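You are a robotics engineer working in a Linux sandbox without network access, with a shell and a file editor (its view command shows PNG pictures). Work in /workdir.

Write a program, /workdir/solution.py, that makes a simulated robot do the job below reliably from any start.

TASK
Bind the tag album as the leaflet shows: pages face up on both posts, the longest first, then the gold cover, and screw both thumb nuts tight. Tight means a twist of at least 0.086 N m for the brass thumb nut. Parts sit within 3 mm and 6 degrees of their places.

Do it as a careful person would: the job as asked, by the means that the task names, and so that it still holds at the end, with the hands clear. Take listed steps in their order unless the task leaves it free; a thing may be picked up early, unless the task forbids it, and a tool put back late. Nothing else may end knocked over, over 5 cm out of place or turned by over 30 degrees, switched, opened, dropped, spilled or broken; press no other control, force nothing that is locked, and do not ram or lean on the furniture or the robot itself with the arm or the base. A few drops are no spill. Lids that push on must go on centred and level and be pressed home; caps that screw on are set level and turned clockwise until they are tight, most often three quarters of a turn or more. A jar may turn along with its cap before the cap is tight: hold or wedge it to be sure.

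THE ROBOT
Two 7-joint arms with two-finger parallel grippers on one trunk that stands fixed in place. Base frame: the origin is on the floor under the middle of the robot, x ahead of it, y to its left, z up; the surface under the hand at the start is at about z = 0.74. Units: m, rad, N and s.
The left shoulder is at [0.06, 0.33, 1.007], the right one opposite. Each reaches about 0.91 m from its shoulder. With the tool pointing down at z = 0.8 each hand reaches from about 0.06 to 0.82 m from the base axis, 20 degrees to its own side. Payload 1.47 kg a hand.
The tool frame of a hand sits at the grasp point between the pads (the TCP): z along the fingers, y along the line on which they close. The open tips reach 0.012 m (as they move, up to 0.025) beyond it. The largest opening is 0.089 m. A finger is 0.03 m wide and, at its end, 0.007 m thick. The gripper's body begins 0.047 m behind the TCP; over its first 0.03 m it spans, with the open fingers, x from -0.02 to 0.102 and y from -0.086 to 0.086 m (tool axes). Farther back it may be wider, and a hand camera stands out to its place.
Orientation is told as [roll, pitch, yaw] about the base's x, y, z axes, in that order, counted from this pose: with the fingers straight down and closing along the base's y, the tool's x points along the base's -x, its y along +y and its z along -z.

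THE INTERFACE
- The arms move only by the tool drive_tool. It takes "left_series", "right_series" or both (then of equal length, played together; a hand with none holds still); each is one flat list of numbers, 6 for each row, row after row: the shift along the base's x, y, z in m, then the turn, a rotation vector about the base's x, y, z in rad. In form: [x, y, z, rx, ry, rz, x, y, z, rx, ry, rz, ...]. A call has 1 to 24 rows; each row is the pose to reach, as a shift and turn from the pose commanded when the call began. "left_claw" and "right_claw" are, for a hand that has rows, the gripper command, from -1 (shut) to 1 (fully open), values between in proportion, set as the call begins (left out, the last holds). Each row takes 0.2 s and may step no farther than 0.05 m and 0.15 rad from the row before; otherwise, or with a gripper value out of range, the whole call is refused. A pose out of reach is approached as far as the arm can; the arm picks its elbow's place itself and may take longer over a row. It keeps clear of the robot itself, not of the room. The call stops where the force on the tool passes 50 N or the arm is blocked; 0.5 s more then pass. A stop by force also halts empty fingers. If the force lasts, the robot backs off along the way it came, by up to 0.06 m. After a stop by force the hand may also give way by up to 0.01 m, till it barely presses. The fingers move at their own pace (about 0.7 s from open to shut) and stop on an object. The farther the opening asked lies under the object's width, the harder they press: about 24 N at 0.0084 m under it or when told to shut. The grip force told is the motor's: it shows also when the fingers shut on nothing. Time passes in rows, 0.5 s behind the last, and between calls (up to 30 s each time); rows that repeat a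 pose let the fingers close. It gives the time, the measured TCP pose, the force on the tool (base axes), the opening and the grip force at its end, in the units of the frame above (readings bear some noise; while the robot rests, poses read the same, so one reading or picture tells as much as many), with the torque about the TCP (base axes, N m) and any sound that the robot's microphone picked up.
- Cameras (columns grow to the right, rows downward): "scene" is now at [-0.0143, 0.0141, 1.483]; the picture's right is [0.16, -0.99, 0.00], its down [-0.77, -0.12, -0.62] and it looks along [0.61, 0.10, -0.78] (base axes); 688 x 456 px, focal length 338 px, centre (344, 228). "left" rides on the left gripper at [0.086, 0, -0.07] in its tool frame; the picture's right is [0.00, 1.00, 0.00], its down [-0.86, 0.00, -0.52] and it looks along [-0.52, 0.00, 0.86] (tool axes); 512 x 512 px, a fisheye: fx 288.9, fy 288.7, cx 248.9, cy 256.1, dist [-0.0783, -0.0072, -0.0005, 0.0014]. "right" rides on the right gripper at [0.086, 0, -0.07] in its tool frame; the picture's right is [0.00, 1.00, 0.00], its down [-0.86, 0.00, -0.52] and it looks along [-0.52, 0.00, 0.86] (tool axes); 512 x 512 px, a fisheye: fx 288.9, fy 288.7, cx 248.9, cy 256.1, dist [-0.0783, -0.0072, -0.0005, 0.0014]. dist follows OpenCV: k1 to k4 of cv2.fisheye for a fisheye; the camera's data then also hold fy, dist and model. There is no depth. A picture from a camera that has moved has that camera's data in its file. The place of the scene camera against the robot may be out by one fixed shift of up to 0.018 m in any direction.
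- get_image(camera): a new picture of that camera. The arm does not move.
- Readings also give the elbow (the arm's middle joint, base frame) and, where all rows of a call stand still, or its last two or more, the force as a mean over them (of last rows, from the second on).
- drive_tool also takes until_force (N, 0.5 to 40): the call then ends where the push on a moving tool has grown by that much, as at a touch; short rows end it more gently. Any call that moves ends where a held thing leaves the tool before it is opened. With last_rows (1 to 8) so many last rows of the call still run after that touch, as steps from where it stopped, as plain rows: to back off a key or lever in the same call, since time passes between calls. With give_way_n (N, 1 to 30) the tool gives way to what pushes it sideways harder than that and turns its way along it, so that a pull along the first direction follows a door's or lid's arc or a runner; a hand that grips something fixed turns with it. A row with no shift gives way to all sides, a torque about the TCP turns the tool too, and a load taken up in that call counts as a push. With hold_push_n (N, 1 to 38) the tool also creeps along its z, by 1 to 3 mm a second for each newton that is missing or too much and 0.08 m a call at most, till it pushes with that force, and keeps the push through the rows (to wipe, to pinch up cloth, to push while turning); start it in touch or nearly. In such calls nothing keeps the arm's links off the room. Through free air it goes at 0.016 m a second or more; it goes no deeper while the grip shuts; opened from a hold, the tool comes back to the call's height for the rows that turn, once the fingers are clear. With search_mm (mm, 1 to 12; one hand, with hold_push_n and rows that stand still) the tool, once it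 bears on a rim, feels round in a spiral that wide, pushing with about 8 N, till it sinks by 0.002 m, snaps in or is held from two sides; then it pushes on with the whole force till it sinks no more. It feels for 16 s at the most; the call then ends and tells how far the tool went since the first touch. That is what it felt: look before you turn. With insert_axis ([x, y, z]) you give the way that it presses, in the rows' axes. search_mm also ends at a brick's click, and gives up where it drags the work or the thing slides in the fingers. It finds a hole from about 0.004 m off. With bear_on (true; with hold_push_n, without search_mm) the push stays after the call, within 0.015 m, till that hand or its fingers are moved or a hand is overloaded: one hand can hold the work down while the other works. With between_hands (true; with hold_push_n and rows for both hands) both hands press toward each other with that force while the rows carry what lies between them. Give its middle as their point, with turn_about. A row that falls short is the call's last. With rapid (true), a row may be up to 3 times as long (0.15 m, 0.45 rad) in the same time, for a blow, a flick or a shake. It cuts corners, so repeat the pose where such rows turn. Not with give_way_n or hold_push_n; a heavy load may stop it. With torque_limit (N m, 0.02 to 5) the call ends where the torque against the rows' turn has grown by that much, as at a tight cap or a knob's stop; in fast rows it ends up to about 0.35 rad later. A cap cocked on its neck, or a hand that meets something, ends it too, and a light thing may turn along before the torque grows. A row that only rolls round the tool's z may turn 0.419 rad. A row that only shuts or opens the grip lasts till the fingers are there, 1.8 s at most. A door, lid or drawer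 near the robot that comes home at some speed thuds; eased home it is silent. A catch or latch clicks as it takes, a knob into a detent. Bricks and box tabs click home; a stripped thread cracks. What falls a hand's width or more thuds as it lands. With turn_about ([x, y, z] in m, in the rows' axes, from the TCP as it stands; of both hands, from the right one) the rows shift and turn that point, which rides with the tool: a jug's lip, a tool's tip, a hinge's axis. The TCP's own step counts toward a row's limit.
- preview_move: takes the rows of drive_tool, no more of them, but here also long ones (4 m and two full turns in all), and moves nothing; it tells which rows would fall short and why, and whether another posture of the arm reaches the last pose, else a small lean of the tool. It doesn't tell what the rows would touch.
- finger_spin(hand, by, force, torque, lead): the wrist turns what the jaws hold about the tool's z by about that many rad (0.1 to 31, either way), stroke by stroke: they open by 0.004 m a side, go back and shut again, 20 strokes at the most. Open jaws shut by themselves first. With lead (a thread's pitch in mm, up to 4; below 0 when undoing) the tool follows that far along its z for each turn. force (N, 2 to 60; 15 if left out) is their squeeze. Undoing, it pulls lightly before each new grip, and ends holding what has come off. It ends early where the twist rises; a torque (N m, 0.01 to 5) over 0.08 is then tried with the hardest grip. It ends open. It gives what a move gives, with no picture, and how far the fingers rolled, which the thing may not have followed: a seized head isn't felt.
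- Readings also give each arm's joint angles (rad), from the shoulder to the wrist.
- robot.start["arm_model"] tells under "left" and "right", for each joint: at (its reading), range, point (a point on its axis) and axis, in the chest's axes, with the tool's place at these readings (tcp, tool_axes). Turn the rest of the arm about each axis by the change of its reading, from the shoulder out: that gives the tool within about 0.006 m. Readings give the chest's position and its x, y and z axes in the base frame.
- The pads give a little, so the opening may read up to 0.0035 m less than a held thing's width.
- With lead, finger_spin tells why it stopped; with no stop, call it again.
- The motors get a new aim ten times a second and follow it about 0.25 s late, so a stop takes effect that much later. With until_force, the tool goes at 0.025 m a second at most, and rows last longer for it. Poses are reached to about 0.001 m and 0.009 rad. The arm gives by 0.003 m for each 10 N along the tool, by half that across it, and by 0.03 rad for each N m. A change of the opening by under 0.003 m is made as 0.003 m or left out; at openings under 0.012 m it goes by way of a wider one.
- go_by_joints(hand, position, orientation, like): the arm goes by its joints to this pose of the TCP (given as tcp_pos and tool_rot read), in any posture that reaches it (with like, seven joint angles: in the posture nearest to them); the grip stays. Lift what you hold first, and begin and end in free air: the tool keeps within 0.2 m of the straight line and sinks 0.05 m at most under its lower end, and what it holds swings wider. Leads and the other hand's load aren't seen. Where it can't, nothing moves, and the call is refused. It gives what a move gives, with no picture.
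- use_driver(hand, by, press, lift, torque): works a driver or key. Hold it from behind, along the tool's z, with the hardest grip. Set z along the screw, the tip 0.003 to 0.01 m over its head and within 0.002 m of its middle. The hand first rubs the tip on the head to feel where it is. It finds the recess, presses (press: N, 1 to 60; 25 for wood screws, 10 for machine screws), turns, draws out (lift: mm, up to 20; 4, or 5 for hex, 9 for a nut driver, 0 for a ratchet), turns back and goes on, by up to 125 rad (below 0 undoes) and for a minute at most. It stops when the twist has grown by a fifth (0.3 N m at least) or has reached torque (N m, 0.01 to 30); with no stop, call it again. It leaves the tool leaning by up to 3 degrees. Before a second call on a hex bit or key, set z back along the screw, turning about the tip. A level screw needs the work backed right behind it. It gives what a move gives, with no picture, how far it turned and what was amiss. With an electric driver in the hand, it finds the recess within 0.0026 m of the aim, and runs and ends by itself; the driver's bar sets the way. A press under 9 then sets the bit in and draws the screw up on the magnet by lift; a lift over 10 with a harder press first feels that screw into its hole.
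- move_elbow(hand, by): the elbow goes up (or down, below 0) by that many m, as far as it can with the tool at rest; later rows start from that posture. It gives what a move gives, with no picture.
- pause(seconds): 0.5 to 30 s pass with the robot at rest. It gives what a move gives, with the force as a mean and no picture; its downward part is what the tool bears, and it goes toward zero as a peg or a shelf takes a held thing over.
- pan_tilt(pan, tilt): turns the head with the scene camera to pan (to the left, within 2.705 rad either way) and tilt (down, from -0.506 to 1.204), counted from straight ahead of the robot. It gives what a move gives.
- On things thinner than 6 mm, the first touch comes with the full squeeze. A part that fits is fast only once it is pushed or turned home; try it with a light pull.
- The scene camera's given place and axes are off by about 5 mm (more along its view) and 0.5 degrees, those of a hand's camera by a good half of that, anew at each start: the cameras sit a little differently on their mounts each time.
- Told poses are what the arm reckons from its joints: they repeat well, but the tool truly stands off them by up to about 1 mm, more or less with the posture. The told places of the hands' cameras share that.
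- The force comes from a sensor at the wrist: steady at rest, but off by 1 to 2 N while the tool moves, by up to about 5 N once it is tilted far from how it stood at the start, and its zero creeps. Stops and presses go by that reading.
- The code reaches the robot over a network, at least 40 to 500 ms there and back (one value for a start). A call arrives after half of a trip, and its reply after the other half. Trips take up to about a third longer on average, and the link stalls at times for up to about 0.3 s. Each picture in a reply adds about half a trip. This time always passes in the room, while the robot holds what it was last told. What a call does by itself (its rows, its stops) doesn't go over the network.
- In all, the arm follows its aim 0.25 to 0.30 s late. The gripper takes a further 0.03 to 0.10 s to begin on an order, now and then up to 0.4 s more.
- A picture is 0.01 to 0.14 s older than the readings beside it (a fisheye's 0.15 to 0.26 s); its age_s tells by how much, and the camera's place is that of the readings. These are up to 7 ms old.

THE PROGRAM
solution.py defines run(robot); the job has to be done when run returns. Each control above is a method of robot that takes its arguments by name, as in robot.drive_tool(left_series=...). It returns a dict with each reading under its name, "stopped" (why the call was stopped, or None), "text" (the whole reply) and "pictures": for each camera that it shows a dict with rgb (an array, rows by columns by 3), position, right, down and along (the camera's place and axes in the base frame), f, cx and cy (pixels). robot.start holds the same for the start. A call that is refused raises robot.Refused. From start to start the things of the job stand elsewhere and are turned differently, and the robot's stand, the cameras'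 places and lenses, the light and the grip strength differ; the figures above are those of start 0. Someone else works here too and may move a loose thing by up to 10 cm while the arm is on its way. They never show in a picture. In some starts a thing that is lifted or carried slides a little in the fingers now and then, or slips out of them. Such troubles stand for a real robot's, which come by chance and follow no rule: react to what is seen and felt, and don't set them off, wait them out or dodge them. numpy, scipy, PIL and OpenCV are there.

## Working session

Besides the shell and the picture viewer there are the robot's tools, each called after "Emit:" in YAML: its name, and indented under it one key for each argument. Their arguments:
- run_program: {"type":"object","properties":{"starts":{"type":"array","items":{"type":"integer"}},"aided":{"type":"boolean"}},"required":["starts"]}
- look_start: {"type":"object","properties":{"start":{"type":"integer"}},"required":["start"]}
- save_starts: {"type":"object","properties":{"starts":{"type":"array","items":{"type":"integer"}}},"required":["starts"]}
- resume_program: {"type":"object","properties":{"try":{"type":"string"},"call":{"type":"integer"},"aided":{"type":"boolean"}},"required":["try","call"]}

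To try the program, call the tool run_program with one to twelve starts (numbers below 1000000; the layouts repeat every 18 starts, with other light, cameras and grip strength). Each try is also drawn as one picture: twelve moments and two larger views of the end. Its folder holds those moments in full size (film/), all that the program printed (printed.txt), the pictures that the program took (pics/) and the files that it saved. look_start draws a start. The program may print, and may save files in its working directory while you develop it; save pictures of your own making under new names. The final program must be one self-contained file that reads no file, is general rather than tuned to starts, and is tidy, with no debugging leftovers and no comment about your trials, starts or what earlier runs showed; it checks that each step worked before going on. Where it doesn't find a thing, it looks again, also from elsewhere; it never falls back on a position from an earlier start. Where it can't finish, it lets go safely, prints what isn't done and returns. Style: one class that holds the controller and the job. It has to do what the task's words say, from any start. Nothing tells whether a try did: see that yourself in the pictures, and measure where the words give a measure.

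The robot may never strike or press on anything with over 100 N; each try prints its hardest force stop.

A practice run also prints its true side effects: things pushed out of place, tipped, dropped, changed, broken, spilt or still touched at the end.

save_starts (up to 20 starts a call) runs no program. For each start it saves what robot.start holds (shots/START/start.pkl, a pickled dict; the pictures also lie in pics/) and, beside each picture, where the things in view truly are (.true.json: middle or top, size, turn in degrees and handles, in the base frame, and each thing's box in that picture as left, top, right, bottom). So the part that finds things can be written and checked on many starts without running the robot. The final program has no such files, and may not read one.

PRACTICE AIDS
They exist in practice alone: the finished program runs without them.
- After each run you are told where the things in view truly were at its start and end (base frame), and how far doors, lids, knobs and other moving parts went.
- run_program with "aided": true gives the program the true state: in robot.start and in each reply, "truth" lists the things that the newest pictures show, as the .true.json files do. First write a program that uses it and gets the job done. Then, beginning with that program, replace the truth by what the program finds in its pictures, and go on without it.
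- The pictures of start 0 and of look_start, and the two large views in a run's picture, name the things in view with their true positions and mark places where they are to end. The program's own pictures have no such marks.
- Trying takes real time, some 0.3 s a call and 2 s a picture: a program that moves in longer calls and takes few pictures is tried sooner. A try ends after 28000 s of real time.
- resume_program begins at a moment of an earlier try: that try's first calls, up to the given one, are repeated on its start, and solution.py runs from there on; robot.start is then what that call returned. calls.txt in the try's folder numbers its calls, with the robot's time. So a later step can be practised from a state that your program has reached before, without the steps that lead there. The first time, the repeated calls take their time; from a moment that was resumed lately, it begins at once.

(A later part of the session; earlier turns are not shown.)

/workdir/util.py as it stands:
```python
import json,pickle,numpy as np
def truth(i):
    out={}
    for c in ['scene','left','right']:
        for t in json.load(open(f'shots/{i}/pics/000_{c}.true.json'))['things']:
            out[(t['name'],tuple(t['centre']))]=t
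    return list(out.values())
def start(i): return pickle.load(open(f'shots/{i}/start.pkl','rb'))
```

View /workdir/my/a.png

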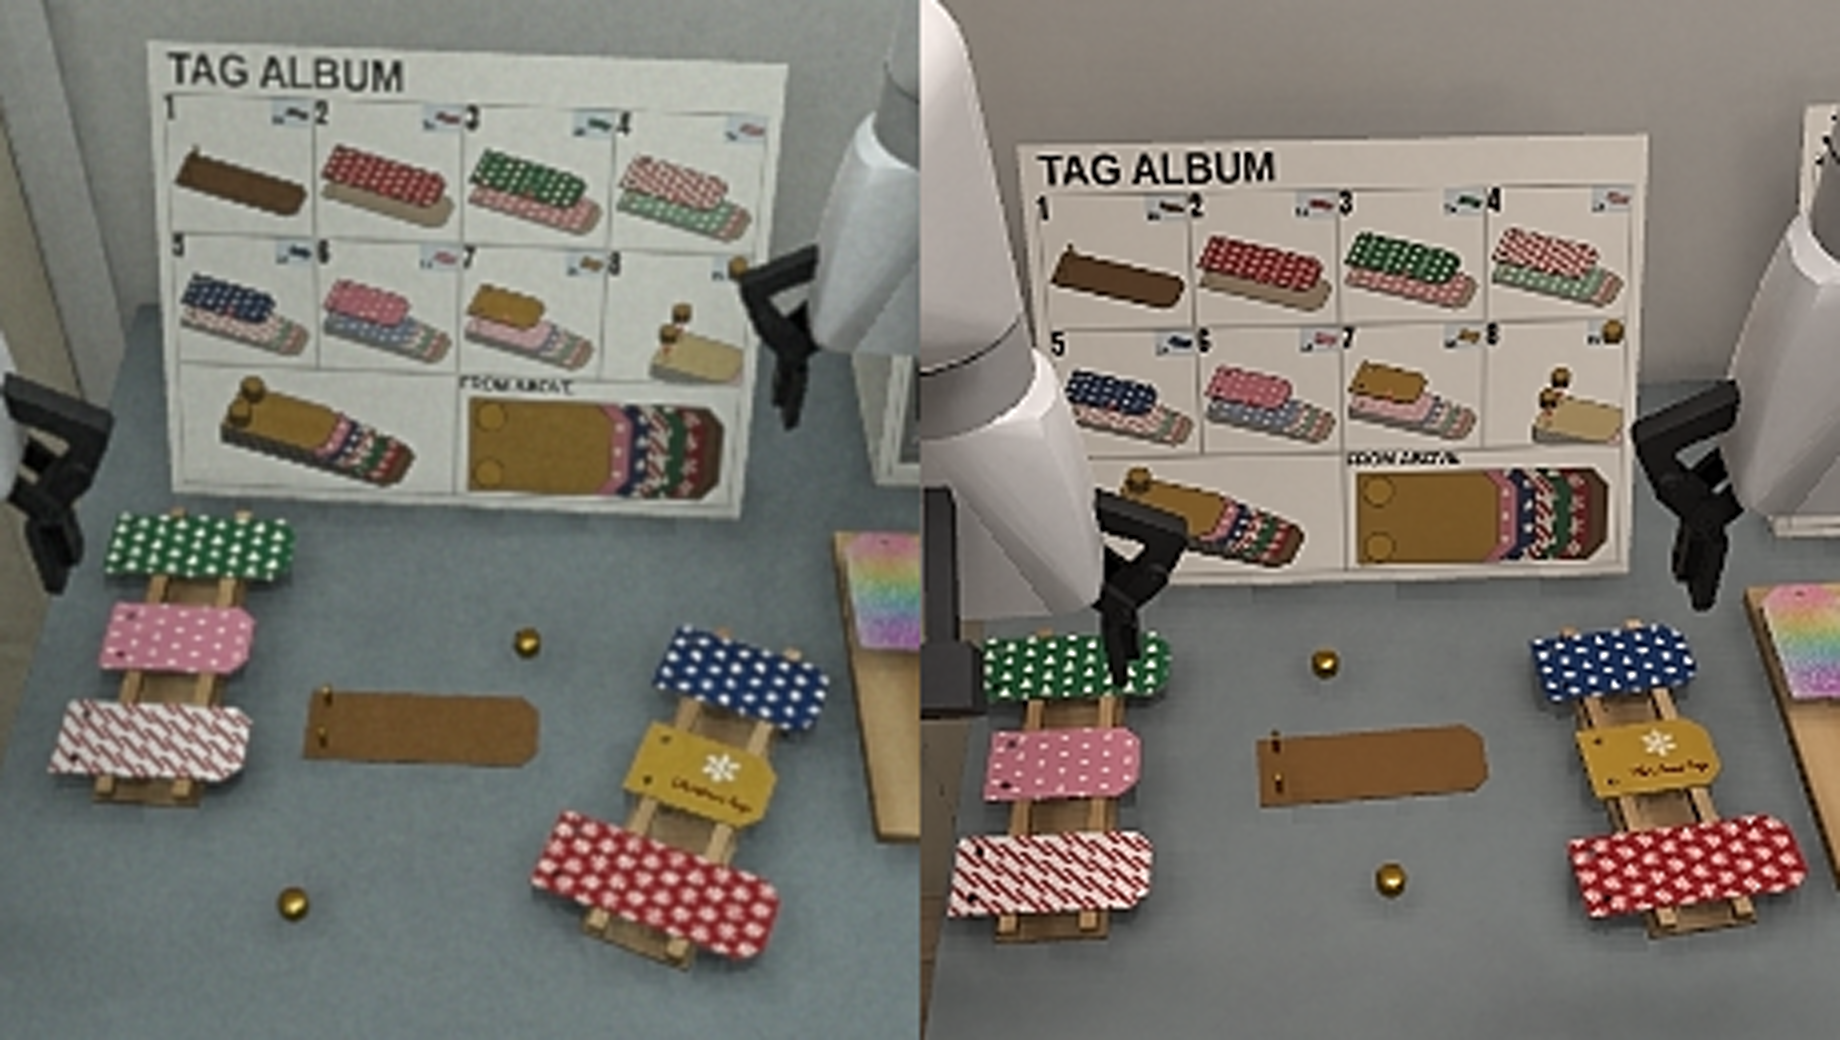

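```bash
cd /workdir; cat > base_dev.py <<'E'
import numpy as np, pickle, time, os
from scipy.spatial.transform import Rotation as Rot
DOWN = np.diag([-1.0, 1.0, -1.0])
def upright(yaw): return Rot.from_euler('z', yaw).as_matrix() @ DOWN
class Dev:
    def __init__(s, robot):
        s.r = robot; s.st = robot.start; s.log = []
    def pose(s, h):
        return np.array(s.st[h+'_tcp_pos']), Rot.from_euler('xyz', s.st[h+'_tool_rot']).as_matrix() @ DOWN
    def call(s, name, **k):
        out = getattr(s.r, name)(**k)
        if 'left_tcp_pos' in out: s.st = out
        return out
    def show(s, h, tag=''):
        st = s.st
        print(tag, 't', st['time'], h, st[h+'_tcp_pos'], st[h+'_tool_rot'], 'F', st[h+'_contact_force'], 'T', st[h+'_wrist_torque'], 'w', st[h+'_width'], st[h+'_grasp_force'], st[h+'_joint angles'], st['stopped'], list(st.get('pictures', {})))
    def move(s, h, p, R=None, turn=None, claw=None, step=0.03, hold=0, **k):
        p0, R0 = s.pose(h)
        d = np.array(p) - p0
        rv = np.zeros(3) if R is None else Rot.from_matrix(R @ R0.T).as_rotvec()
        if turn is not None: rv = np.array([0, 0, turn])
        n = max(1, int(np.ceil(max(np.linalg.norm(d)/step, np.linalg.norm(rv)/0.14))))
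        rows = [np.r_[d, rv]*min(i+1, n)/n for i in range(n+hold)]
        a = {h+'_series': [float(x) for x in np.ravel(rows)]}
        if claw is not None: a[h+'_claw'] = claw
        return s.call('drive_tool', **a, **k)
    def pic(s, cam, tag=''):
        out = s.call('get_image', camera=cam)
        s.log.append(dict(tag=tag, cam=cam, pic=dict(out['pictures'][cam]), st={k: v for k, v in s.st.items() if k != 'pictures'}, truth=out.get('truth')))
        return out
    def save(s):
        pickle.dump(s.log, open('log.pkl', 'wb'))
E
cat base_dev.py > solution.py; cat >> solution.py <<'E'
def run(robot):
    d = Dev(robot)
    print(os.getcwd(), [a for a in dir(robot) if not a.startswith('_')])
    T = {t['name']: t for t in robot.start['truth']}
    print(T['album back'])
    h = 'right'
    o = d.move('left', [0.4, 0.40, 1.0]); print(o['text']); print(o.keys())
    red = np.array(T['red album page']['centre']); yaw = np.radians(T['red album page']['yaw'])
    ax = np.array([np.cos(yaw), np.sin(yaw), 0])
    d.move(h, red + [0, 0, 0.15], upright(yaw)); d.show(h)
    o = d.pic(h, 'red15'); print(o['text']); print(o.keys())
    d.move(h, red + [0, 0, 0.06], upright(yaw), claw=0.6); d.show(h); d.pic(h, 'red6')
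    back = np.array(T['album back']['centre']); byaw = np.radians(T['album back']['yaw'])
    bx = np.array([np.cos(byaw), np.sin(byaw), 0])
    d.move(h, back + [0, 0, 0.08], upright(byaw)); d.show(h); d.pic(h, 'back8')
    d.move(h, back + [0, 0, 0.025] - 0.02*bx, upright(byaw)); d.show(h); d.pic(h, 'back3')
    d.move(h, back + [0, 0, 0.08], upright(byaw))
    d.move(h, [0.39, 0.074, 0.83], upright(-1.0)); d.show(h); d.pic(h, 'nut')
    d.move(h, [0.39, 0.074, 0.77], upright(-1.0)); d.show(h); d.pic(h, 'nut2')
    d.move(h, [0.39, 0.074, 0.83], upright(-1.0))
    d.move(h, [0.39, -0.05, 0.80], upright(-1.57)); d.show(h)
    for c in [1, 0.6, 0.26, -0.2, -0.6, -1]:
        d.move(h, [0.39, -0.05, 0.775], upright(-1.57), claw=c, hold=3); d.show(h, 'claw %s' % c); d.pic(h, 'claw')
        o = d.move(h, [0.39, -0.05, 0.74], step=0.002, until_force=3); d.show(h, 'touch')
        d.move(h, [0.39, -0.05, 0.775]); d.show(h, 'up')
    print(o['text'])
    d.save()
E
```

```text
(no output)
```

Emit:
run_program:
  starts: [0]
  aided: true

```text
start 0: the program ran to its end; ended at 50 s after 40 calls; force stops 0; side effects: none; picture: runs/002_start0/film.png
truly, at the start (base frame, m): album back middle [0.605, 0.097, 0.751], turned -59.0 degrees; red album page middle [0.541, -0.122, 0.757], turned -98.0 degrees; green album page middle [0.719, 0.261, 0.757], turned -88.0 degrees; white album page middle [0.547, 0.254, 0.757], turned -88.0 degrees; blue album page middle [0.712, -0.145, 0.757], turned -98.0 degrees; pink album page middle [0.633, 0.257, 0.757], turned -88.0 degrees; gold album cover middle [0.626, -0.133, 0.757], turned -98.0 degrees; brass thumb nut middle [0.39, 0.074, 0.747], turned 51.0 degrees; brass thumb nut middle [0.642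, -0.026, 0.747], turned 168.0 degrees; page rest middle [0.633, 0.257, 0.748], turned -88.0 degrees; white joy topper middle [0.555, -0.29, 0.765], turned -90.0 degrees; page rest middle [0.626, -0.133, 0.748], turned -98.0 degrees; rainbow trimmings board middle [0.64, -0.29, 0.751], turned -90.0 degrees; silver jewel middle [0.63, -0.33, 0.765], turned -90.0 degrees; thick rainbow tag middle [0.705, -0.257, 0.763], turned -90.0 degrees; berry sprig middle [0.685, -0.33, 0.765], turned -90.0 degrees
truly, at the end (base frame, m): album back middle [0.605, 0.097, 0.751], turned -59.0 degrees; red album page middle [0.541, -0.122, 0.757], turned -98.0 degrees; green album page middle [0.719, 0.261, 0.757], turned -88.0 degrees; white album page middle [0.547, 0.254, 0.757], turned -88.0 degrees; blue album page middle [0.712, -0.145, 0.757], turned -98.0 degrees; pink album page middle [0.633, 0.257, 0.757], turned -88.0 degrees; gold album cover middle [0.626, -0.133, 0.757], turned -98.0 degrees; brass thumb nut middle [0.39, 0.074, 0.747], turned 51.0 degrees; brass thumb nut middle [0.642, -0.026, 0.747], turned 168.0 degrees; page rest middle [0.626, -0.133, 0.748], turned -98.0 degrees; white joy topper middle [0.555, -0.29, 0.765], turned -90.0 degrees; rainbow trimmings board middle [0.64, -0.29, 0.751], turned -90.0 degrees; silver jewel middle [0.63, -0.33, 0.765], turned -90.0 degrees; page rest middle [0.633, 0.257, 0.748], turned -88.0 degrees; thick rainbow tag middle [0.705, -0.257, 0.763], turned -90.0 degrees; berry sprig middle [0.685, -0.33, 0.765], turned -90.0 degrees
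49] [0.002, -0.005, -1.569] F [0.0, 0.1, -0.3] T [-0.01, -0.01, 0.0] w 0.036 0.0 [0.876, 0.237, -0.166, 2.386, 0.068, 0.525, -0.916] None []
claw -0.6 t 42.5 right [0.3901, -0.0507, 0.7747] [0.002, -0.005, -1.569] F [0.1, 0.0, -0.4] T [0.0, 0.01, 0.0] w 0.018 0.0 [0.874, 0.236, -0.166, 2.386, 0.068, 0.525, -0.918] None []
touch t 44.8 right [0.3902, -0.0503, 0.7649] [-0.002, 0.002, -1.569] F [0.0, 0.1, -0.1] T [0.0, -0.03, 0.0] w 0.018 0.1 [0.862, 0.264, -0.154, 2.388, 0.089, 0.496, -0.937] stopped in row 8 (right hand): the force on the tool changed by as much as was asked; the commanded pose now lies on the row's line, as far along as the tool got []
up t 45.7 right [0.3896, -0.0496, 0.7755] [-0.002, 0.004, -1.569] F [0.1, 0.0, -0.2] T [0.0, 0.0, 0.0] w 0.018 0.0 [0.866, 0.234, -0.155, 2.388, 0.079, 0.524, -0.927] None []
claw -1 t 47.2 right [0.3897, -0.0506, 0.7743] [0.0, -0.005, -1.569] F [0.1, 0.0, -0.4] T [0.01, 0.01, 0.0] w 0.0 19.3 [0.869, 0.239, -0.159, 2.384, 0.066, 0.525, -0.916] None []
touch t 49.5 right [0.3903, -0.0497, 0.7639] [0.0, -0.005, -1.569] F [0.2, 0.0, -0.2] T [0.01, 0.02, 0.0] w 0.0 19.5 [0.862, 0.269, -0.152, 2.381, 0.077, 0.499, -0.923] stopped in row 8 (right hand): the force on the tool changed by as much as was asked; the commanded pose now lies on the row's line, as far along as the tool got []
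up t 50.4 right [0.3899, -0.0501, 0.7746] [0.0, -0.005, -1.569] F [0.2, 0.1, -0.5] T [0.0, 0.03, -0.01] w 0.0 19.6 [0.866, 0.237, -0.155, 2.384, 0.065, 0.527, -0.913] None []
time: 49.5
left_tcp_pos: [0.4008, 0.3999, 0.9999]
left_tool_rot: [0.0, 0.0, 0.0]
left_contact_force: [-0.1, -0.1, -0.3]
left_wrist_torque: [0.01, -0.01, 0.0]
left_width: 0.0887
left_grasp_force: 0.1
left_joint angles: [1.072, -0.892, -0.935, 2.313, -0.679, 1.487, -2.709]
left_elbow: [-0.003, 0.533, 1.2148]
right_tcp_pos: [0.3903, -0.0497, 0.7639]
right_tool_rot: [0.0, -0.005, -1.569]
right_contact_force: [0.2, 0.0, -0.2]
right_wrist_torque: [0.01, 0.02, 0.0]
right_width: 0.0
right_grasp_force: 19.5
right_joint angles: [0.862, 0.269, -0.152, 2.381, 0.077, 0.499, -0.923]
right_elbow: [0.1489, -0.2379, 1.276]
right joints allow a turn about the tool's z of: [4.712, -2.967]
chest position: [0.0001, 0.0001, 1.007]
chest axes: [[1.0, 0.0, 0.0], [0.0, 1.0, 0.0], [0.0, 0.0, 1.0]]
head pan, tilt: [0.161, 0.902]
stopped in row 8 (right hand): the force on the tool changed by as much as was asked; the commanded pose now lies on the row's line, as far along as the tool got
```

```bash
cd /workdir; ls runs runs/002_start0 runs/002_start0/*/; cut -c1-260 runs/002_start0/printed.txt | head -60; head -5 runs/002_start0/calls.txt | cut -c1-200; cat >> util.py <<'E'
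import cv2
def sheet(ims,name,cols=3,scale=1):
    ims=[cv2.resize(i,None,fx=scale,fy=scale,interpolation=cv2.INTER_CUBIC if scale>1 else cv2.INTER_AREA) if scale!=1 else i for i in ims]
    H=max(i.shape[0] for i in ims);W=max(i.shape[1] for i in ims)
    rows=(len(ims)+cols-1)//cols
    o=np.zeros((rows*H,cols*W,3),np.uint8)
    for k,i in enumerate(ims):
        if i.ndim==2:i=np.dstack([i]*3)
        o[k//cols*H:k//cols*H+i.shape[0],k%cols*W:k%cols*W+i.shape[1]]=np.clip(i,0,255)
    cv2.imwrite(f'my/{name}.png',o[...,::-1])
E
python3 -c "
from util import *
L=pickle.load(open('runs/002_start0/log.pkl','rb'))
sheet([l['pic']['rgb'] for l in L],'a',4)
"
```

```text
runs:
002_start0

runs/002_start0:
calls.txt
film
film.png
log.pkl
pics
printed.txt
solution.py

runs/002_start0/film/:
00_0s.png
01_6s.png
02_12s.png
03_12s.png
04_17s.png
05_25s.png
06_30s.png
07_36s.png
08_42s.png
09_42s.png
10_50s.png
11_50s.png

runs/002_start0/pics/:
000_left.json
000_left.png
000_right.json
000_right.png
000_scene.json
000_scene.png
004_right.json
004_right.png
006_right.json
006_right.png
008_right.json
008_right.png
011_right.json
011_right.png
014_right.json
014_right.png
017_right.json
017_right.png
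021_right.json
021_right.png
026_right.json
026_right.png
031_right.json
031_right.png
036_right.json
036_right.png
041_right.json
041_right.png
045_right.json
045_right.png
/workdir/runs/002_start0 ['Refused', 'start']
{'name': 'album back', 'centre': [0.605, 0.097, 0.751], 'size': [0.152, 0.056, 0.023], 'yaw': -59.0, 'tilt': 0, 'foot_top_z': [0.74, 0.763]}
time: 2.9
left_tcp_pos: [0.401, 0.4, 0.9999]
left_tool_rot: [0.0, 0.0, 0.0]
left_contact_force: [-0.1, -0.3, 0.1]
left_wrist_torque: [0.04, -0.01, 0.0]
left_width: 0.0887
left_grasp_force: 0.0
left_joint angles: [1.073, -0.892, -0.937, 2.313, -0.681, 1.487, -2.709]
left_elbow: [-0.003, 0.533, 1.2148]
right_tcp_pos: [0.446, -0.1233, 1.0047]
right_tool_rot: [-0.002, 0.0, 0.0]
right_contact_force: [0.0, 0.0, -0.1]
right_wrist_torque: [0.0, 0.01, 0.0]
right_width: 0.0887
right_grasp_force: 0.0
right_joint angles: [0.733, -0.131, -0.229, 2.07, -0.033, 1.199, -2.623]
right_elbow: [0.077, -0.3298, 1.304]
left joints allow a turn about the tool's z of: [0.873, -6.283]
chest position: [0.0001, 0.0001, 1.007]
chest axes: [[1.0, 0.0, 0.0], [0.0, 1.0, 0.0], [0.0, 0.0, 1.0]]
head pan, tilt: [0.161, 0.902]
dict_keys(['stopped', 'text', 'time', 'left_tcp_pos', 'left_tool_rot', 'left_contact_force', 'left_wrist_torque', 'left_width', 'left_grasp_force', 'left_joint angles', 'left_elbow', 'right_tcp_pos', 'right_tool_rot', 'right_contact_force', 'right_wrist_torque
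 t 6.1 right [0.542, -0.122, 0.9075] [0.0, 0.005, -1.712] F [0.3, 0.2, 0.2] T [-0.03, 0.03, 0.01] w 0.0887 0.1 [0.66, 0.248, -0.274, 1.918, 0.084, 0.984, -1.082] None []
taken
dict_keys(['stopped', 'text', 'taken', 'truth', 'pictures'])
 t 7.8 right [0.5398, -0.1222, 0.8166] [-0.002, -0.006, -1.71] F [-0.2, 0.5, 0.0] T [-0.08, -0.04, 0.0] w 0.0707 0.1 [0.674, 0.393, -0.279, 2.007, 0.147, 0.766, -1.124] None []
 t 10.3 right [0.605, 0.0973, 0.8311] [0.002, -0.002, -1.028] F [0.0, -0.3, -0.2] T [0.03, -0.01, 0.0] w 0.0707 0.1 [0.689, 0.956, -0.045, 0.995, 0.038, 1.19, -1.466] None []
 t 11.6 right [0.5949, 0.114, 0.7761] [0.003, 0.0, -1.03] F [0.0, 0.0, -0.1] T [0.0, -0.01, 0.0] w 0.0707 0.1 [0.737, 1.037, -0.08, 1.014, 0.077, 1.091, -1.452] None []
 t 15.1 right [0.3905, 0.0733, 0.8301] [0.002, -0.004, -1.002] F [0.1, 0.2, -0.2] T [-0.04, 0.03, 0.01] w 0.0707 0.0 [0.934, 0.347, -0.051, 2.012, 0.019, 0.784, -1.267] None []
 t 16.6 right [0.3899, 0.074, 0.7696] [-0.002, 0.003, -1.002] F [0.1, -0.3, -0.3] T [0.05, 0.02, -0.01] w 0.0707 0.1 [0.916, 0.469, -0.031, 2.033, 0.03, 0.642, -1.274] None []
 t 19.8 right [0.3895, -0.0499, 0.7996] [0.004, 0.002, -1.569] F [0.1, -0.2, -0.5] T [0.03, 0.01, 0.0] w 0.0707 0.1 [0.846, 0.168, -0.138, 2.384, 0.042, 0.588, -0.899] None []
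claw 1 t 21.3 right [0.39, -0.0498, 0.7749] [-0.001, -0.007, -1.569] F [0.0, 0.0, -0.3] T [-0.01, -0.01, 0.0] w 0.0887 0.1 [0.902, 0.241, -0.19, 2.379, 0.082, 0.534, -0.927] None []
touch t 24.9 right [0.3904, -0.0499, 0.7519] [-0.001, -0.007, -1.569] F [0.0, -0.2, 0.0] T [0.01, -0.01, 0.0] w 0.0887 0.0 [0.887, 0.305, -0.171, 2.379, 0.105, 0.469, -0.944] stopped in row 14 (right hand): the force on the tool changed by as much as was asked
up t 25.8 right [0.3898, -0.0499, 0.7746] [-0.001, -0.007, -1.569] F [-0.2, -0.3, -0.2] T [0.04, -0.04, -0.01] w 0.0887 0.0 [0.894, 0.241, -0.182, 2.382, 0.079, 0.531, -0.923] None []
claw 0.6 t 27.3 right [0.3903, -0.0498, 0.7748] [-0.003, 0.002, -1.569] F [-0.2, 0.1, -0.2] T [-0.02, -0.03, -0.01] w 0.0707 0.0 [0.887, 0.239, -0.178, 2.384, 0.091, 0.527, -0.937] None []
touch t 30.4 right [0.3899, -0.0497, 0.7582] [-0.003, 0.002, -1.569] F [-0.4, 0.0, 0.6] T [-0.03, -0.02, -0.01] w 0.0707 0.2 [0.878, 0.284, -0.164, 2.384, 0.106, 0.48, -0.948] stopped in row 11 (right hand): the force on the tool changed by as much as was aske
up t 31.2 right [0.3893, -0.051, 0.7749] [0.0, 0.004, -1.569] F [0.1, 0.1, -0.4] T [-0.01, 0.0, 0.0] w 0.0707 0.1 [0.881, 0.234, -0.173, 2.391, 0.086, 0.518, -0.934] None []
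claw 0.26 t 32.7 right [0.3903, -0.0498, 0.7746] [0.0, 0.004, -1.569] F [0.1, -0.1, -0.5] T [0.0, 0.01, 0.0] w 0.0561 0.0 [0.88, 0.237, -0.171, 2.386, 0.087, 0.52, -0.934] None []
touch t 35.3 right [0.3903, -0.0496, 0.7614] [0.0, 0.004, -1.569] F [-0.1, -0.1, 0.3] T [0.02, -0.01, 0.01] w 0.0561 0.5 [0.873, 0.276, -0.161, 2.386, 0.099, 0.485, -0.942] stopped in row 9 (right hand): the force on the tool changed by as much as was asked; t
up t 36.2 right [0.3899, -0.0499, 0.775] [0.0, 0.004, -1.569] F [-0.1, 0.0, -0.4] T [0.01, -0.02, -0.01] w 0.0561 0.1 [0.874, 0.236, -0.166, 2.388, 0.084, 0.52, -0.932] None []
claw -0.2 t 37.7 right [0.39, -0.0498, 0.7748] [0.002, -0.005, -1.569] F [0.0, 0.0, -0.4] T [0.0, -0.01, 0.0] w 0.036 0.0 [0.881, 0.239, -0.169, 2.384, 0.072, 0.527, -0.918] None []
touch t 40.1 right [0.3902, -0.0497, 0.764] [0.0, -0.005, -1.569] F [0.0, 0.1, -0.2] T [0.0, 0.01, 0.0] w 0.036 0.1 [0.873, 0.269, -0.161, 2.382, 0.082, 0.497, -0.927] stopped in row 8 (right hand): the force on the tool changed by as much as was asked; the co
up t 41.0 right [0.3899, -0.0499, 0.7749] [0.002, -0.005, -1.569] F [0.0, 0.1, -0.3] T [-0.01, -0.01, 0.0] w 0.036 0.0 [0.876, 0.237, -0.166, 2.386, 0.068, 0.525, -0.916] None []
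claw -0.6 t 42.5 right [0.3901, -0.0507, 0.7747] [0.002, -0.005, -1.569] F [0.1, 0.0, -0.4] T [0.0, 0.01, 0.0] w 0.018 0.0 [0.874, 0.236, -0.166, 2.386, 0.068, 0.525, -0.918] None []
touch t 44.8 right [0.3902, -0.0503, 0.7649] [-0.002, 0.002, -1.569] F [0.0, 0.1, -0.1] T [0.0, -0.03, 0.0] w 0.018 0.1 [0.862, 0.264, -0.154, 2.388, 0.089, 0.496, -0.937] stopped in row 8 (right hand): the force on the tool changed by as much as was asked; th
up t 45.7 right [0.3896, -0.0496, 0.7755] [-0.002, 0.004, -1.569] F [0.1, 0.0, -0.2] T [0.0, 0.0, 0.0] w 0.018 0.0 [0.866, 0.234, -0.155, 2.388, 0.079, 0.524, -0.927] None []
claw -1 t 47.2 right [0.3897, -0.0506, 0.7743] [0.0, -0.005, -1.569] F [0.1, 0.0, -0.4] T [0.01, 0.01, 0.0] w 0.0 19.3 [0.869, 0.239, -0.159, 2.384, 0.066, 0.525, -0.916] None []
touch t 49.5 right [0.3903, -0.0497, 0.7639] [0.0, -0.005, -1.569] F [0.2, 0.0, -0.2] T [0.01, 0.02, 0.0] w 0.0 19.5 [0.862, 0.269, -0.152, 2.381, 0.077, 0.499, -0.923] stopped in row 8 (right hand): the force on the tool changed by as much as was asked; the c
up t 50.4 right [0.3899, -0.0501, 0.7746] [0.0, -0.005, -1.569] F [0.2, 0.1, -0.5] T [0.0, 0.03, -0.01] w 0.0 19.6 [0.866, 0.237, -0.155, 2.384, 0.065, 0.527, -0.913] None []
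time: 49.5
left_tcp_pos: [0.4008, 0.3999, 0.9999]
left_tool_rot: [0.0, 0.0, 0.0]
left_contact_force: [-0.1, -0.1, -0.3]
left_wrist_torque: [0.01, -0.01, 0.0]
left_width: 0.0887
left_grasp_force: 0.1
left_joint angles: [1.072, -0.892, -0.935, 2.313, -0.679, 1.487, -2.709]
left_elbow: [-0.003, 0.533, 1.2148]
1 2.9 s drive_tool
2 6.1 s drive_tool
3 6.2 s get_image
4 7.8 s drive_tool
5 7.9 s get_image
```

View /workdir/my/a.png

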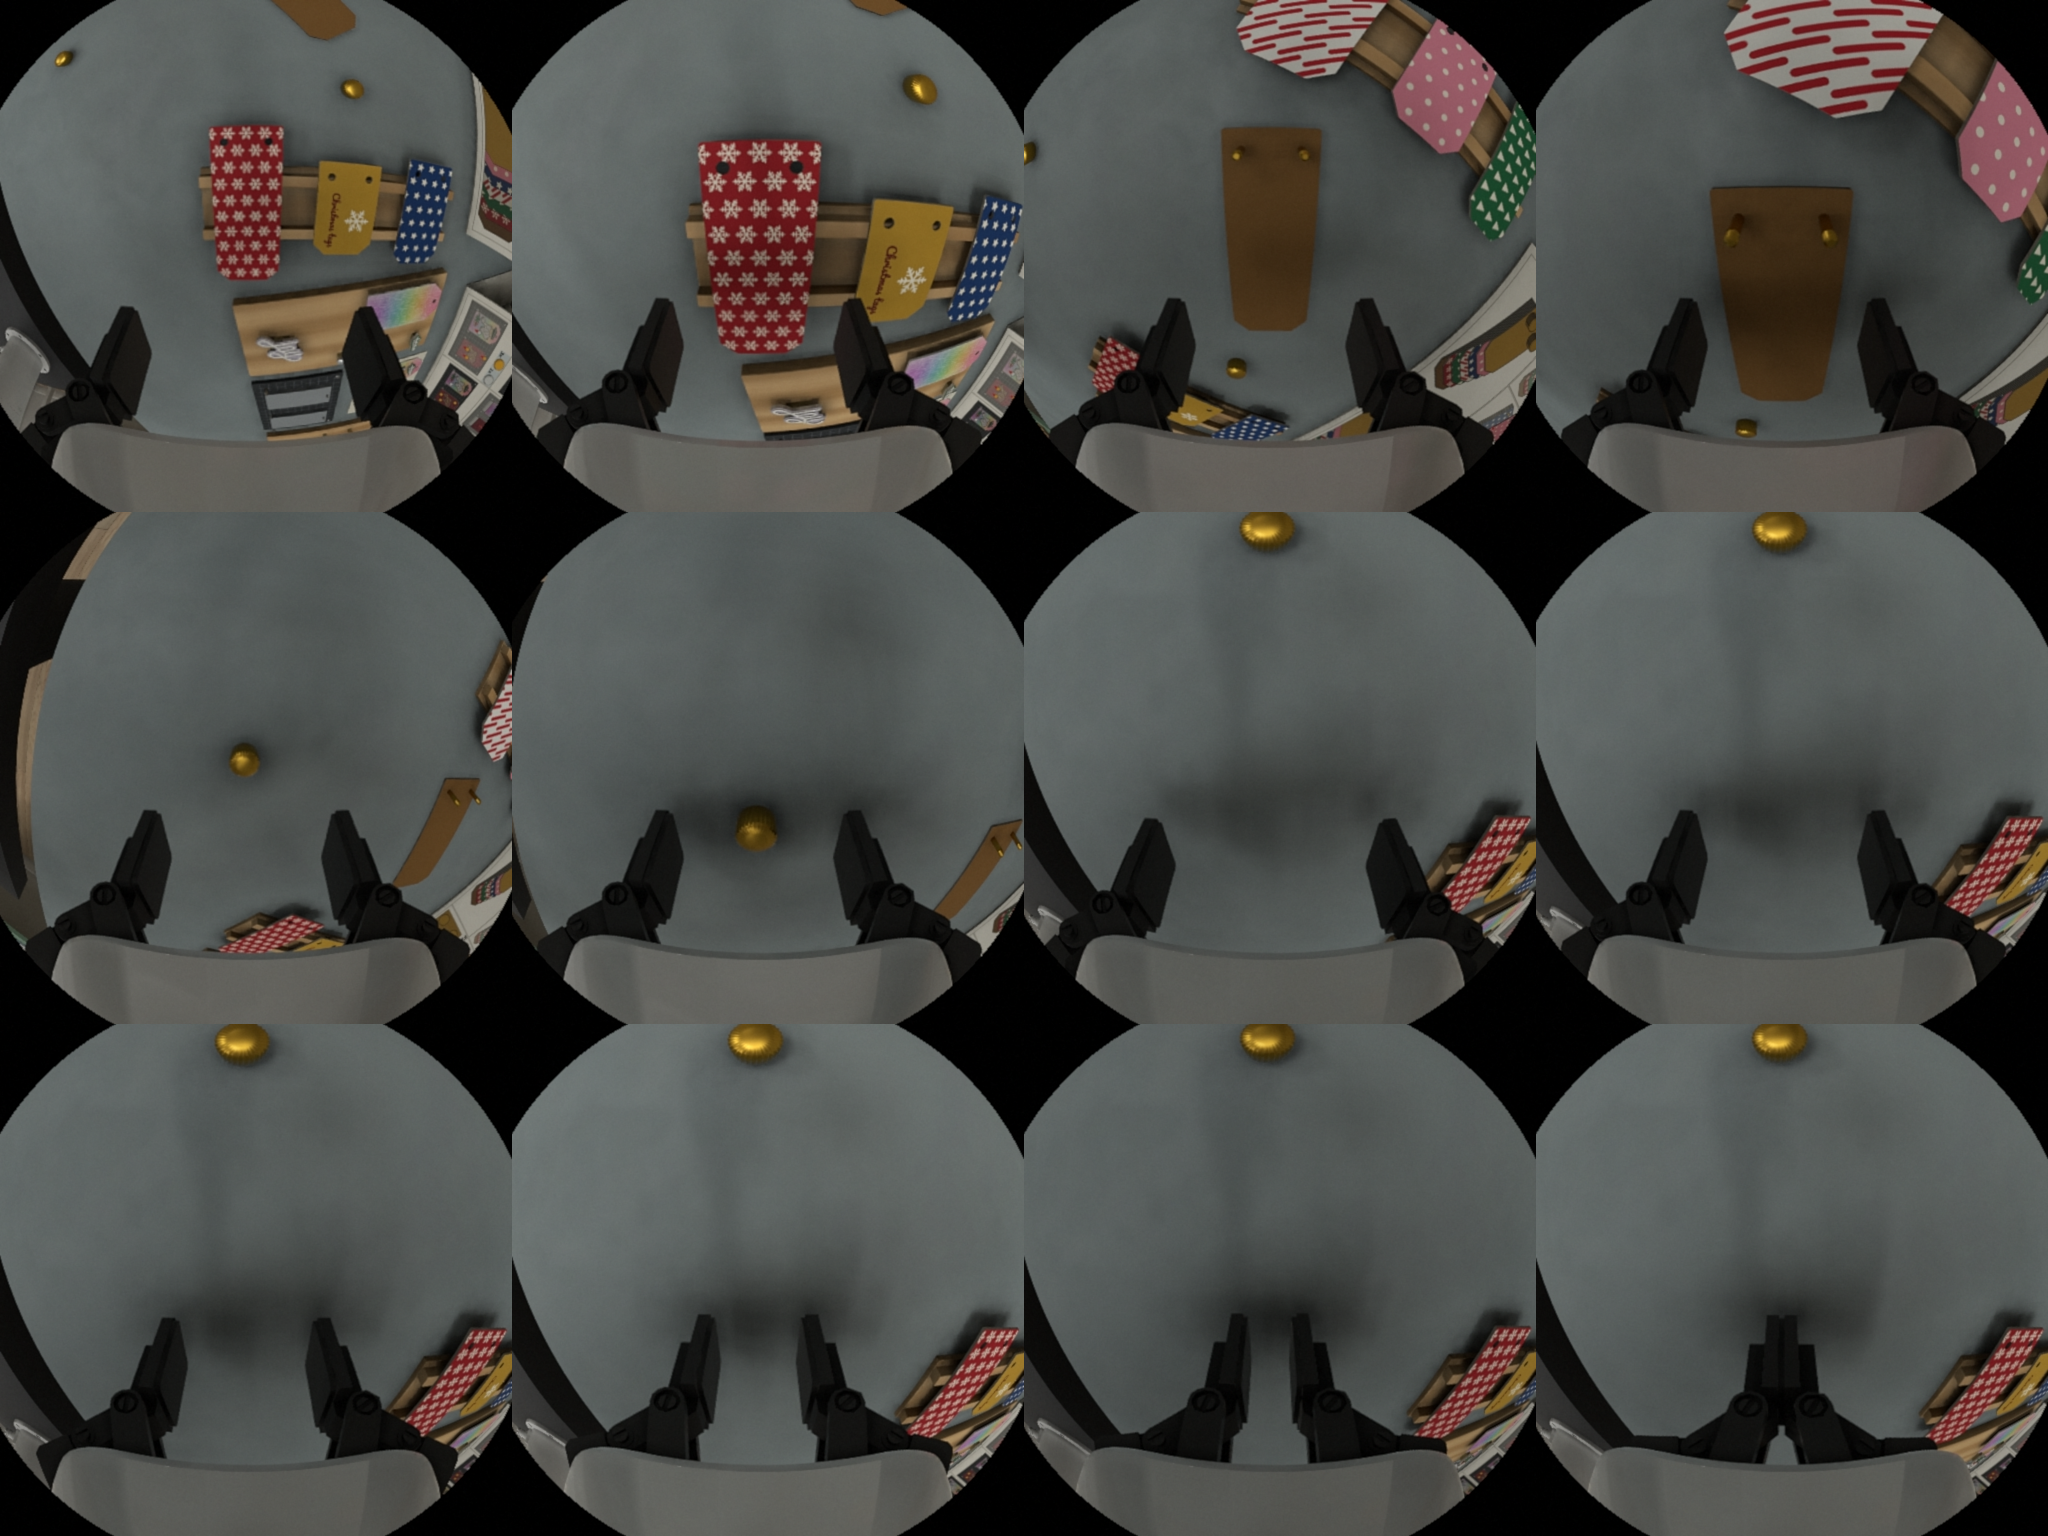

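```bash
cd /workdir; cat >> util.py <<'E'
def project(pic,P):
    R=np.array([pic['right'],pic['down'],pic['along']]);q=(P-np.array(pic['position']))@R.T
    if 'dist' not in pic:
        return np.stack([pic['cx']+pic['f']*q[...,0]/q[...,2],pic['cy']+pic['f']*q[...,1]/q[...,2]],-1)
    r=np.hypot(q[...,0],q[...,1])+1e-12;t=np.arctan2(r,q[...,2]);k=pic['dist']
    td=t*(1+k[0]*t**2+k[1]*t**4+k[2]*t**6+k[3]*t**8)
    return np.stack([pic['cx']+pic['f']*td*q[...,0]/r,pic['cy']+pic['fy']*td*q[...,1]/r],-1)
def ortho(pic,c,yaw,hx,hy,res):
    u=np.arange(-hx,hx,res);v=np.arange(hy,-hy,-res);U,V=np.meshgrid(u,v)
    P=np.stack([c[0]+U*np.cos(yaw)-V*np.sin(yaw),c[1]+U*np.sin(yaw)+V*np.cos(yaw),0*U+c[2]],-1)
    m=project(pic,P).astype(np.float32)
    return cv2.remap(pic['rgb'],m[...,0],m[...,1],cv2.INTER_CUBIC)
def gam(im,g=0.6): return (255*(im/255.)**g).astype(np.uint8)
E
python3 -c "
from util import *
L=pickle.load(open('runs/002_start0/log.pkl','rb'))
r=np.radians
ims=[ortho(L[1]['pic'],[0.541,-0.122,0.758],r(-98),.09,.045,.0002),ortho(L[3]['pic'],[0.605,0.097,0.743],r(-59),.09,.045,.0002)]
ims+=[cv2.resize(gam(L[3]['pic']['rgb'][175:265,155:335]),None,fx=5,fy=5,interpolation=cv2.INTER_CUBIC),cv2.resize(gam(L[5]['pic']['rgb'][275:365,110:290]),None,fx=5,fy=5,interpolation=cv2.INTER_CUBIC)]
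ims+=[cv2.resize(gam(L[5]['pic']['rgb'][300:356,412:512]),None,fx=8,fy=8,interpolation=cv2.INTER_CUBIC),cv2.resize(gam(L[7]['pic']['rgb'][285:435,100:400],.45),None,fx=3,fy=3,interpolation=cv2.INTER_CUBIC)]
sheet(ims,'a',2)
from scipy.spatial.transform import Rotation as Rot
np.set_printoptions(precision=4,suppress=True)
for l in L:
    p=l['pic'];R=Rot.from_euler('xyz',l['st']['right_tool_rot']).as_matrix()@np.diag([-1,1,-1])
    print(R.T@(p['position']-np.array(l['st']['right_tcp_pos'])),R.T@p['right'],R.T@p['along'],p['age_s'])
for i in range(18):
  s=start(i)
  for h in ['left','right']:
    p=s['pictures'][h];R=Rot.from_euler('xyz',s[h+'_tool_rot']).as_matrix()@np.diag([-1,1,-1])
    if i<6:print(i,R.T@(p['position']-np.array(s[h+'_tcp_pos'])),R.T@p['right'],R.T@p['along'],p['f'],p['fy'],p['cx'],p['cy'],p['dist'])
"
```

```text
[ 0.0857 -0.0014 -0.0701] [0.0017 1.     0.0007] [-0.5177  0.0003  0.8556] 0.244
[ 0.0856 -0.0009 -0.0705] [ 0.0005  1.     -0.0019] [-0.5168  0.0019  0.8561] 0.229
[ 0.0865 -0.0006 -0.0701] [ 0.001   1.     -0.0011] [-0.5162  0.0014  0.8564] 0.226
[ 0.0868 -0.0013 -0.0696] [0.0015 1.     0.0002] [-0.5175  0.0006  0.8557] 0.233
[ 0.0865 -0.0005 -0.0711] [ 0.0001  1.     -0.0006] [-0.5164  0.0006  0.8564] 0.247
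[ 0.0867 -0.0011 -0.0704] [ 0.0003  1.     -0.0012] [-0.5172  0.0013  0.856 ] 0.228
[ 0.0857 -0.0006 -0.0706] [0.0007 1.     0.001 ] [-0.5172 -0.0005  0.8558] 0.245
[ 0.0859 -0.0012 -0.0702] [ 0.0011  1.     -0.0003] [-0.5176  0.0007  0.8557] 0.253
[ 0.0861 -0.0009 -0.0705] [ 0.0002  1.     -0.0003] [-0.517   0.0004  0.856 ] 0.235
[ 0.086  -0.0012 -0.0703] [0.0003 1.     0.0001] [-0.5168  0.0002  0.8561] 0.229
[ 0.0856 -0.0012 -0.0706] [ 0.0008  1.     -0.0002] [-0.5167  0.0007  0.8562] 0.233
[ 0.0858 -0.0006 -0.0705] [ 0.0004  1.     -0.001 ] [-0.5174  0.0012  0.8557] 0.247
0 [ 0.0861  0.001  -0.07  ] [-0.0002  1.     -0.0001] [-0.5178  0.      0.8555] 288.9 288.7 248.9 256.1 [-0.0783 -0.0072 -0.0005  0.0014]
0 [ 0.0871 -0.0002 -0.0707] [ 0.0007  1.     -0.0008] [-0.5171  0.0011  0.856 ] 288.9 288.7 248.9 256.1 [-0.0783 -0.0072 -0.0005  0.0014]
1 [ 0.0856 -0.0004 -0.0698] [-0.0008  1.      0.0009] [-0.5163 -0.0011  0.8565] 288.9 288.7 248.9 256.1 [-0.0783 -0.0072 -0.0005  0.0014]
1 [ 0.0861  0.0008 -0.0703] [0.     1.     0.0009] [-0.5166 -0.0008  0.8562] 288.9 288.7 248.9 256.1 [-0.0783 -0.0072 -0.0005  0.0014]
2 [ 0.0858  0.0003 -0.0699] [ 0.0008  1.     -0.0004] [-0.5177  0.0007  0.8556] 288.9 288.7 248.9 256.1 [-0.0783 -0.0072 -0.0005  0.0014]
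2 [ 0.087   0.0004 -0.0701] [0.0008 1.     0.0001] [-0.5187  0.0004  0.855 ] 288.9 288.7 248.9 256.1 [-0.0783 -0.0072 -0.0005  0.0014]
3 [ 0.0853  0.0004 -0.0695] [0.0006 1.     0.0006] [-0.517  -0.0002  0.8559] 288.9 288.7 248.9 256.1 [-0.0783 -0.0072 -0.0005  0.0014]
3 [ 0.0869  0.0012 -0.0707] [-0.0003  1.      0.0007] [-0.5165 -0.0007  0.8563] 288.9 288.7 248.9 256.1 [-0.0783 -0.0072 -0.0005  0.0014]
4 [ 0.0871 -0.0001 -0.0699] [ 0.      1.     -0.0002] [-0.5174  0.0001  0.8557] 288.9 288.7 248.9 256.1 [-0.0783 -0.0072 -0.0005  0.0014]
4 [ 0.0851 -0.0013 -0.0689] [ 0.0004  1.     -0.0001] [-0.5181  0.0004  0.8553] 288.9 288.7 248.9 256.1 [-0.0783 -0.0072 -0.0005  0.0014]
5 [ 0.0856 -0.0003 -0.0698] [0.0004 1.     0.0014] [-0.5173 -0.001   0.8558] 288.9 288.7 248.9 256.1 [-0.0783 -0.0072 -0.0005  0.0014]
5 [ 0.0858  0.0016 -0.0708] [-0.0003  1.      0.0008] [-0.5168 -0.0009  0.8561] 288.9 288.7 248.9 256.1 [-0.0783 -0.0072 -0.0005  0.0014]
```

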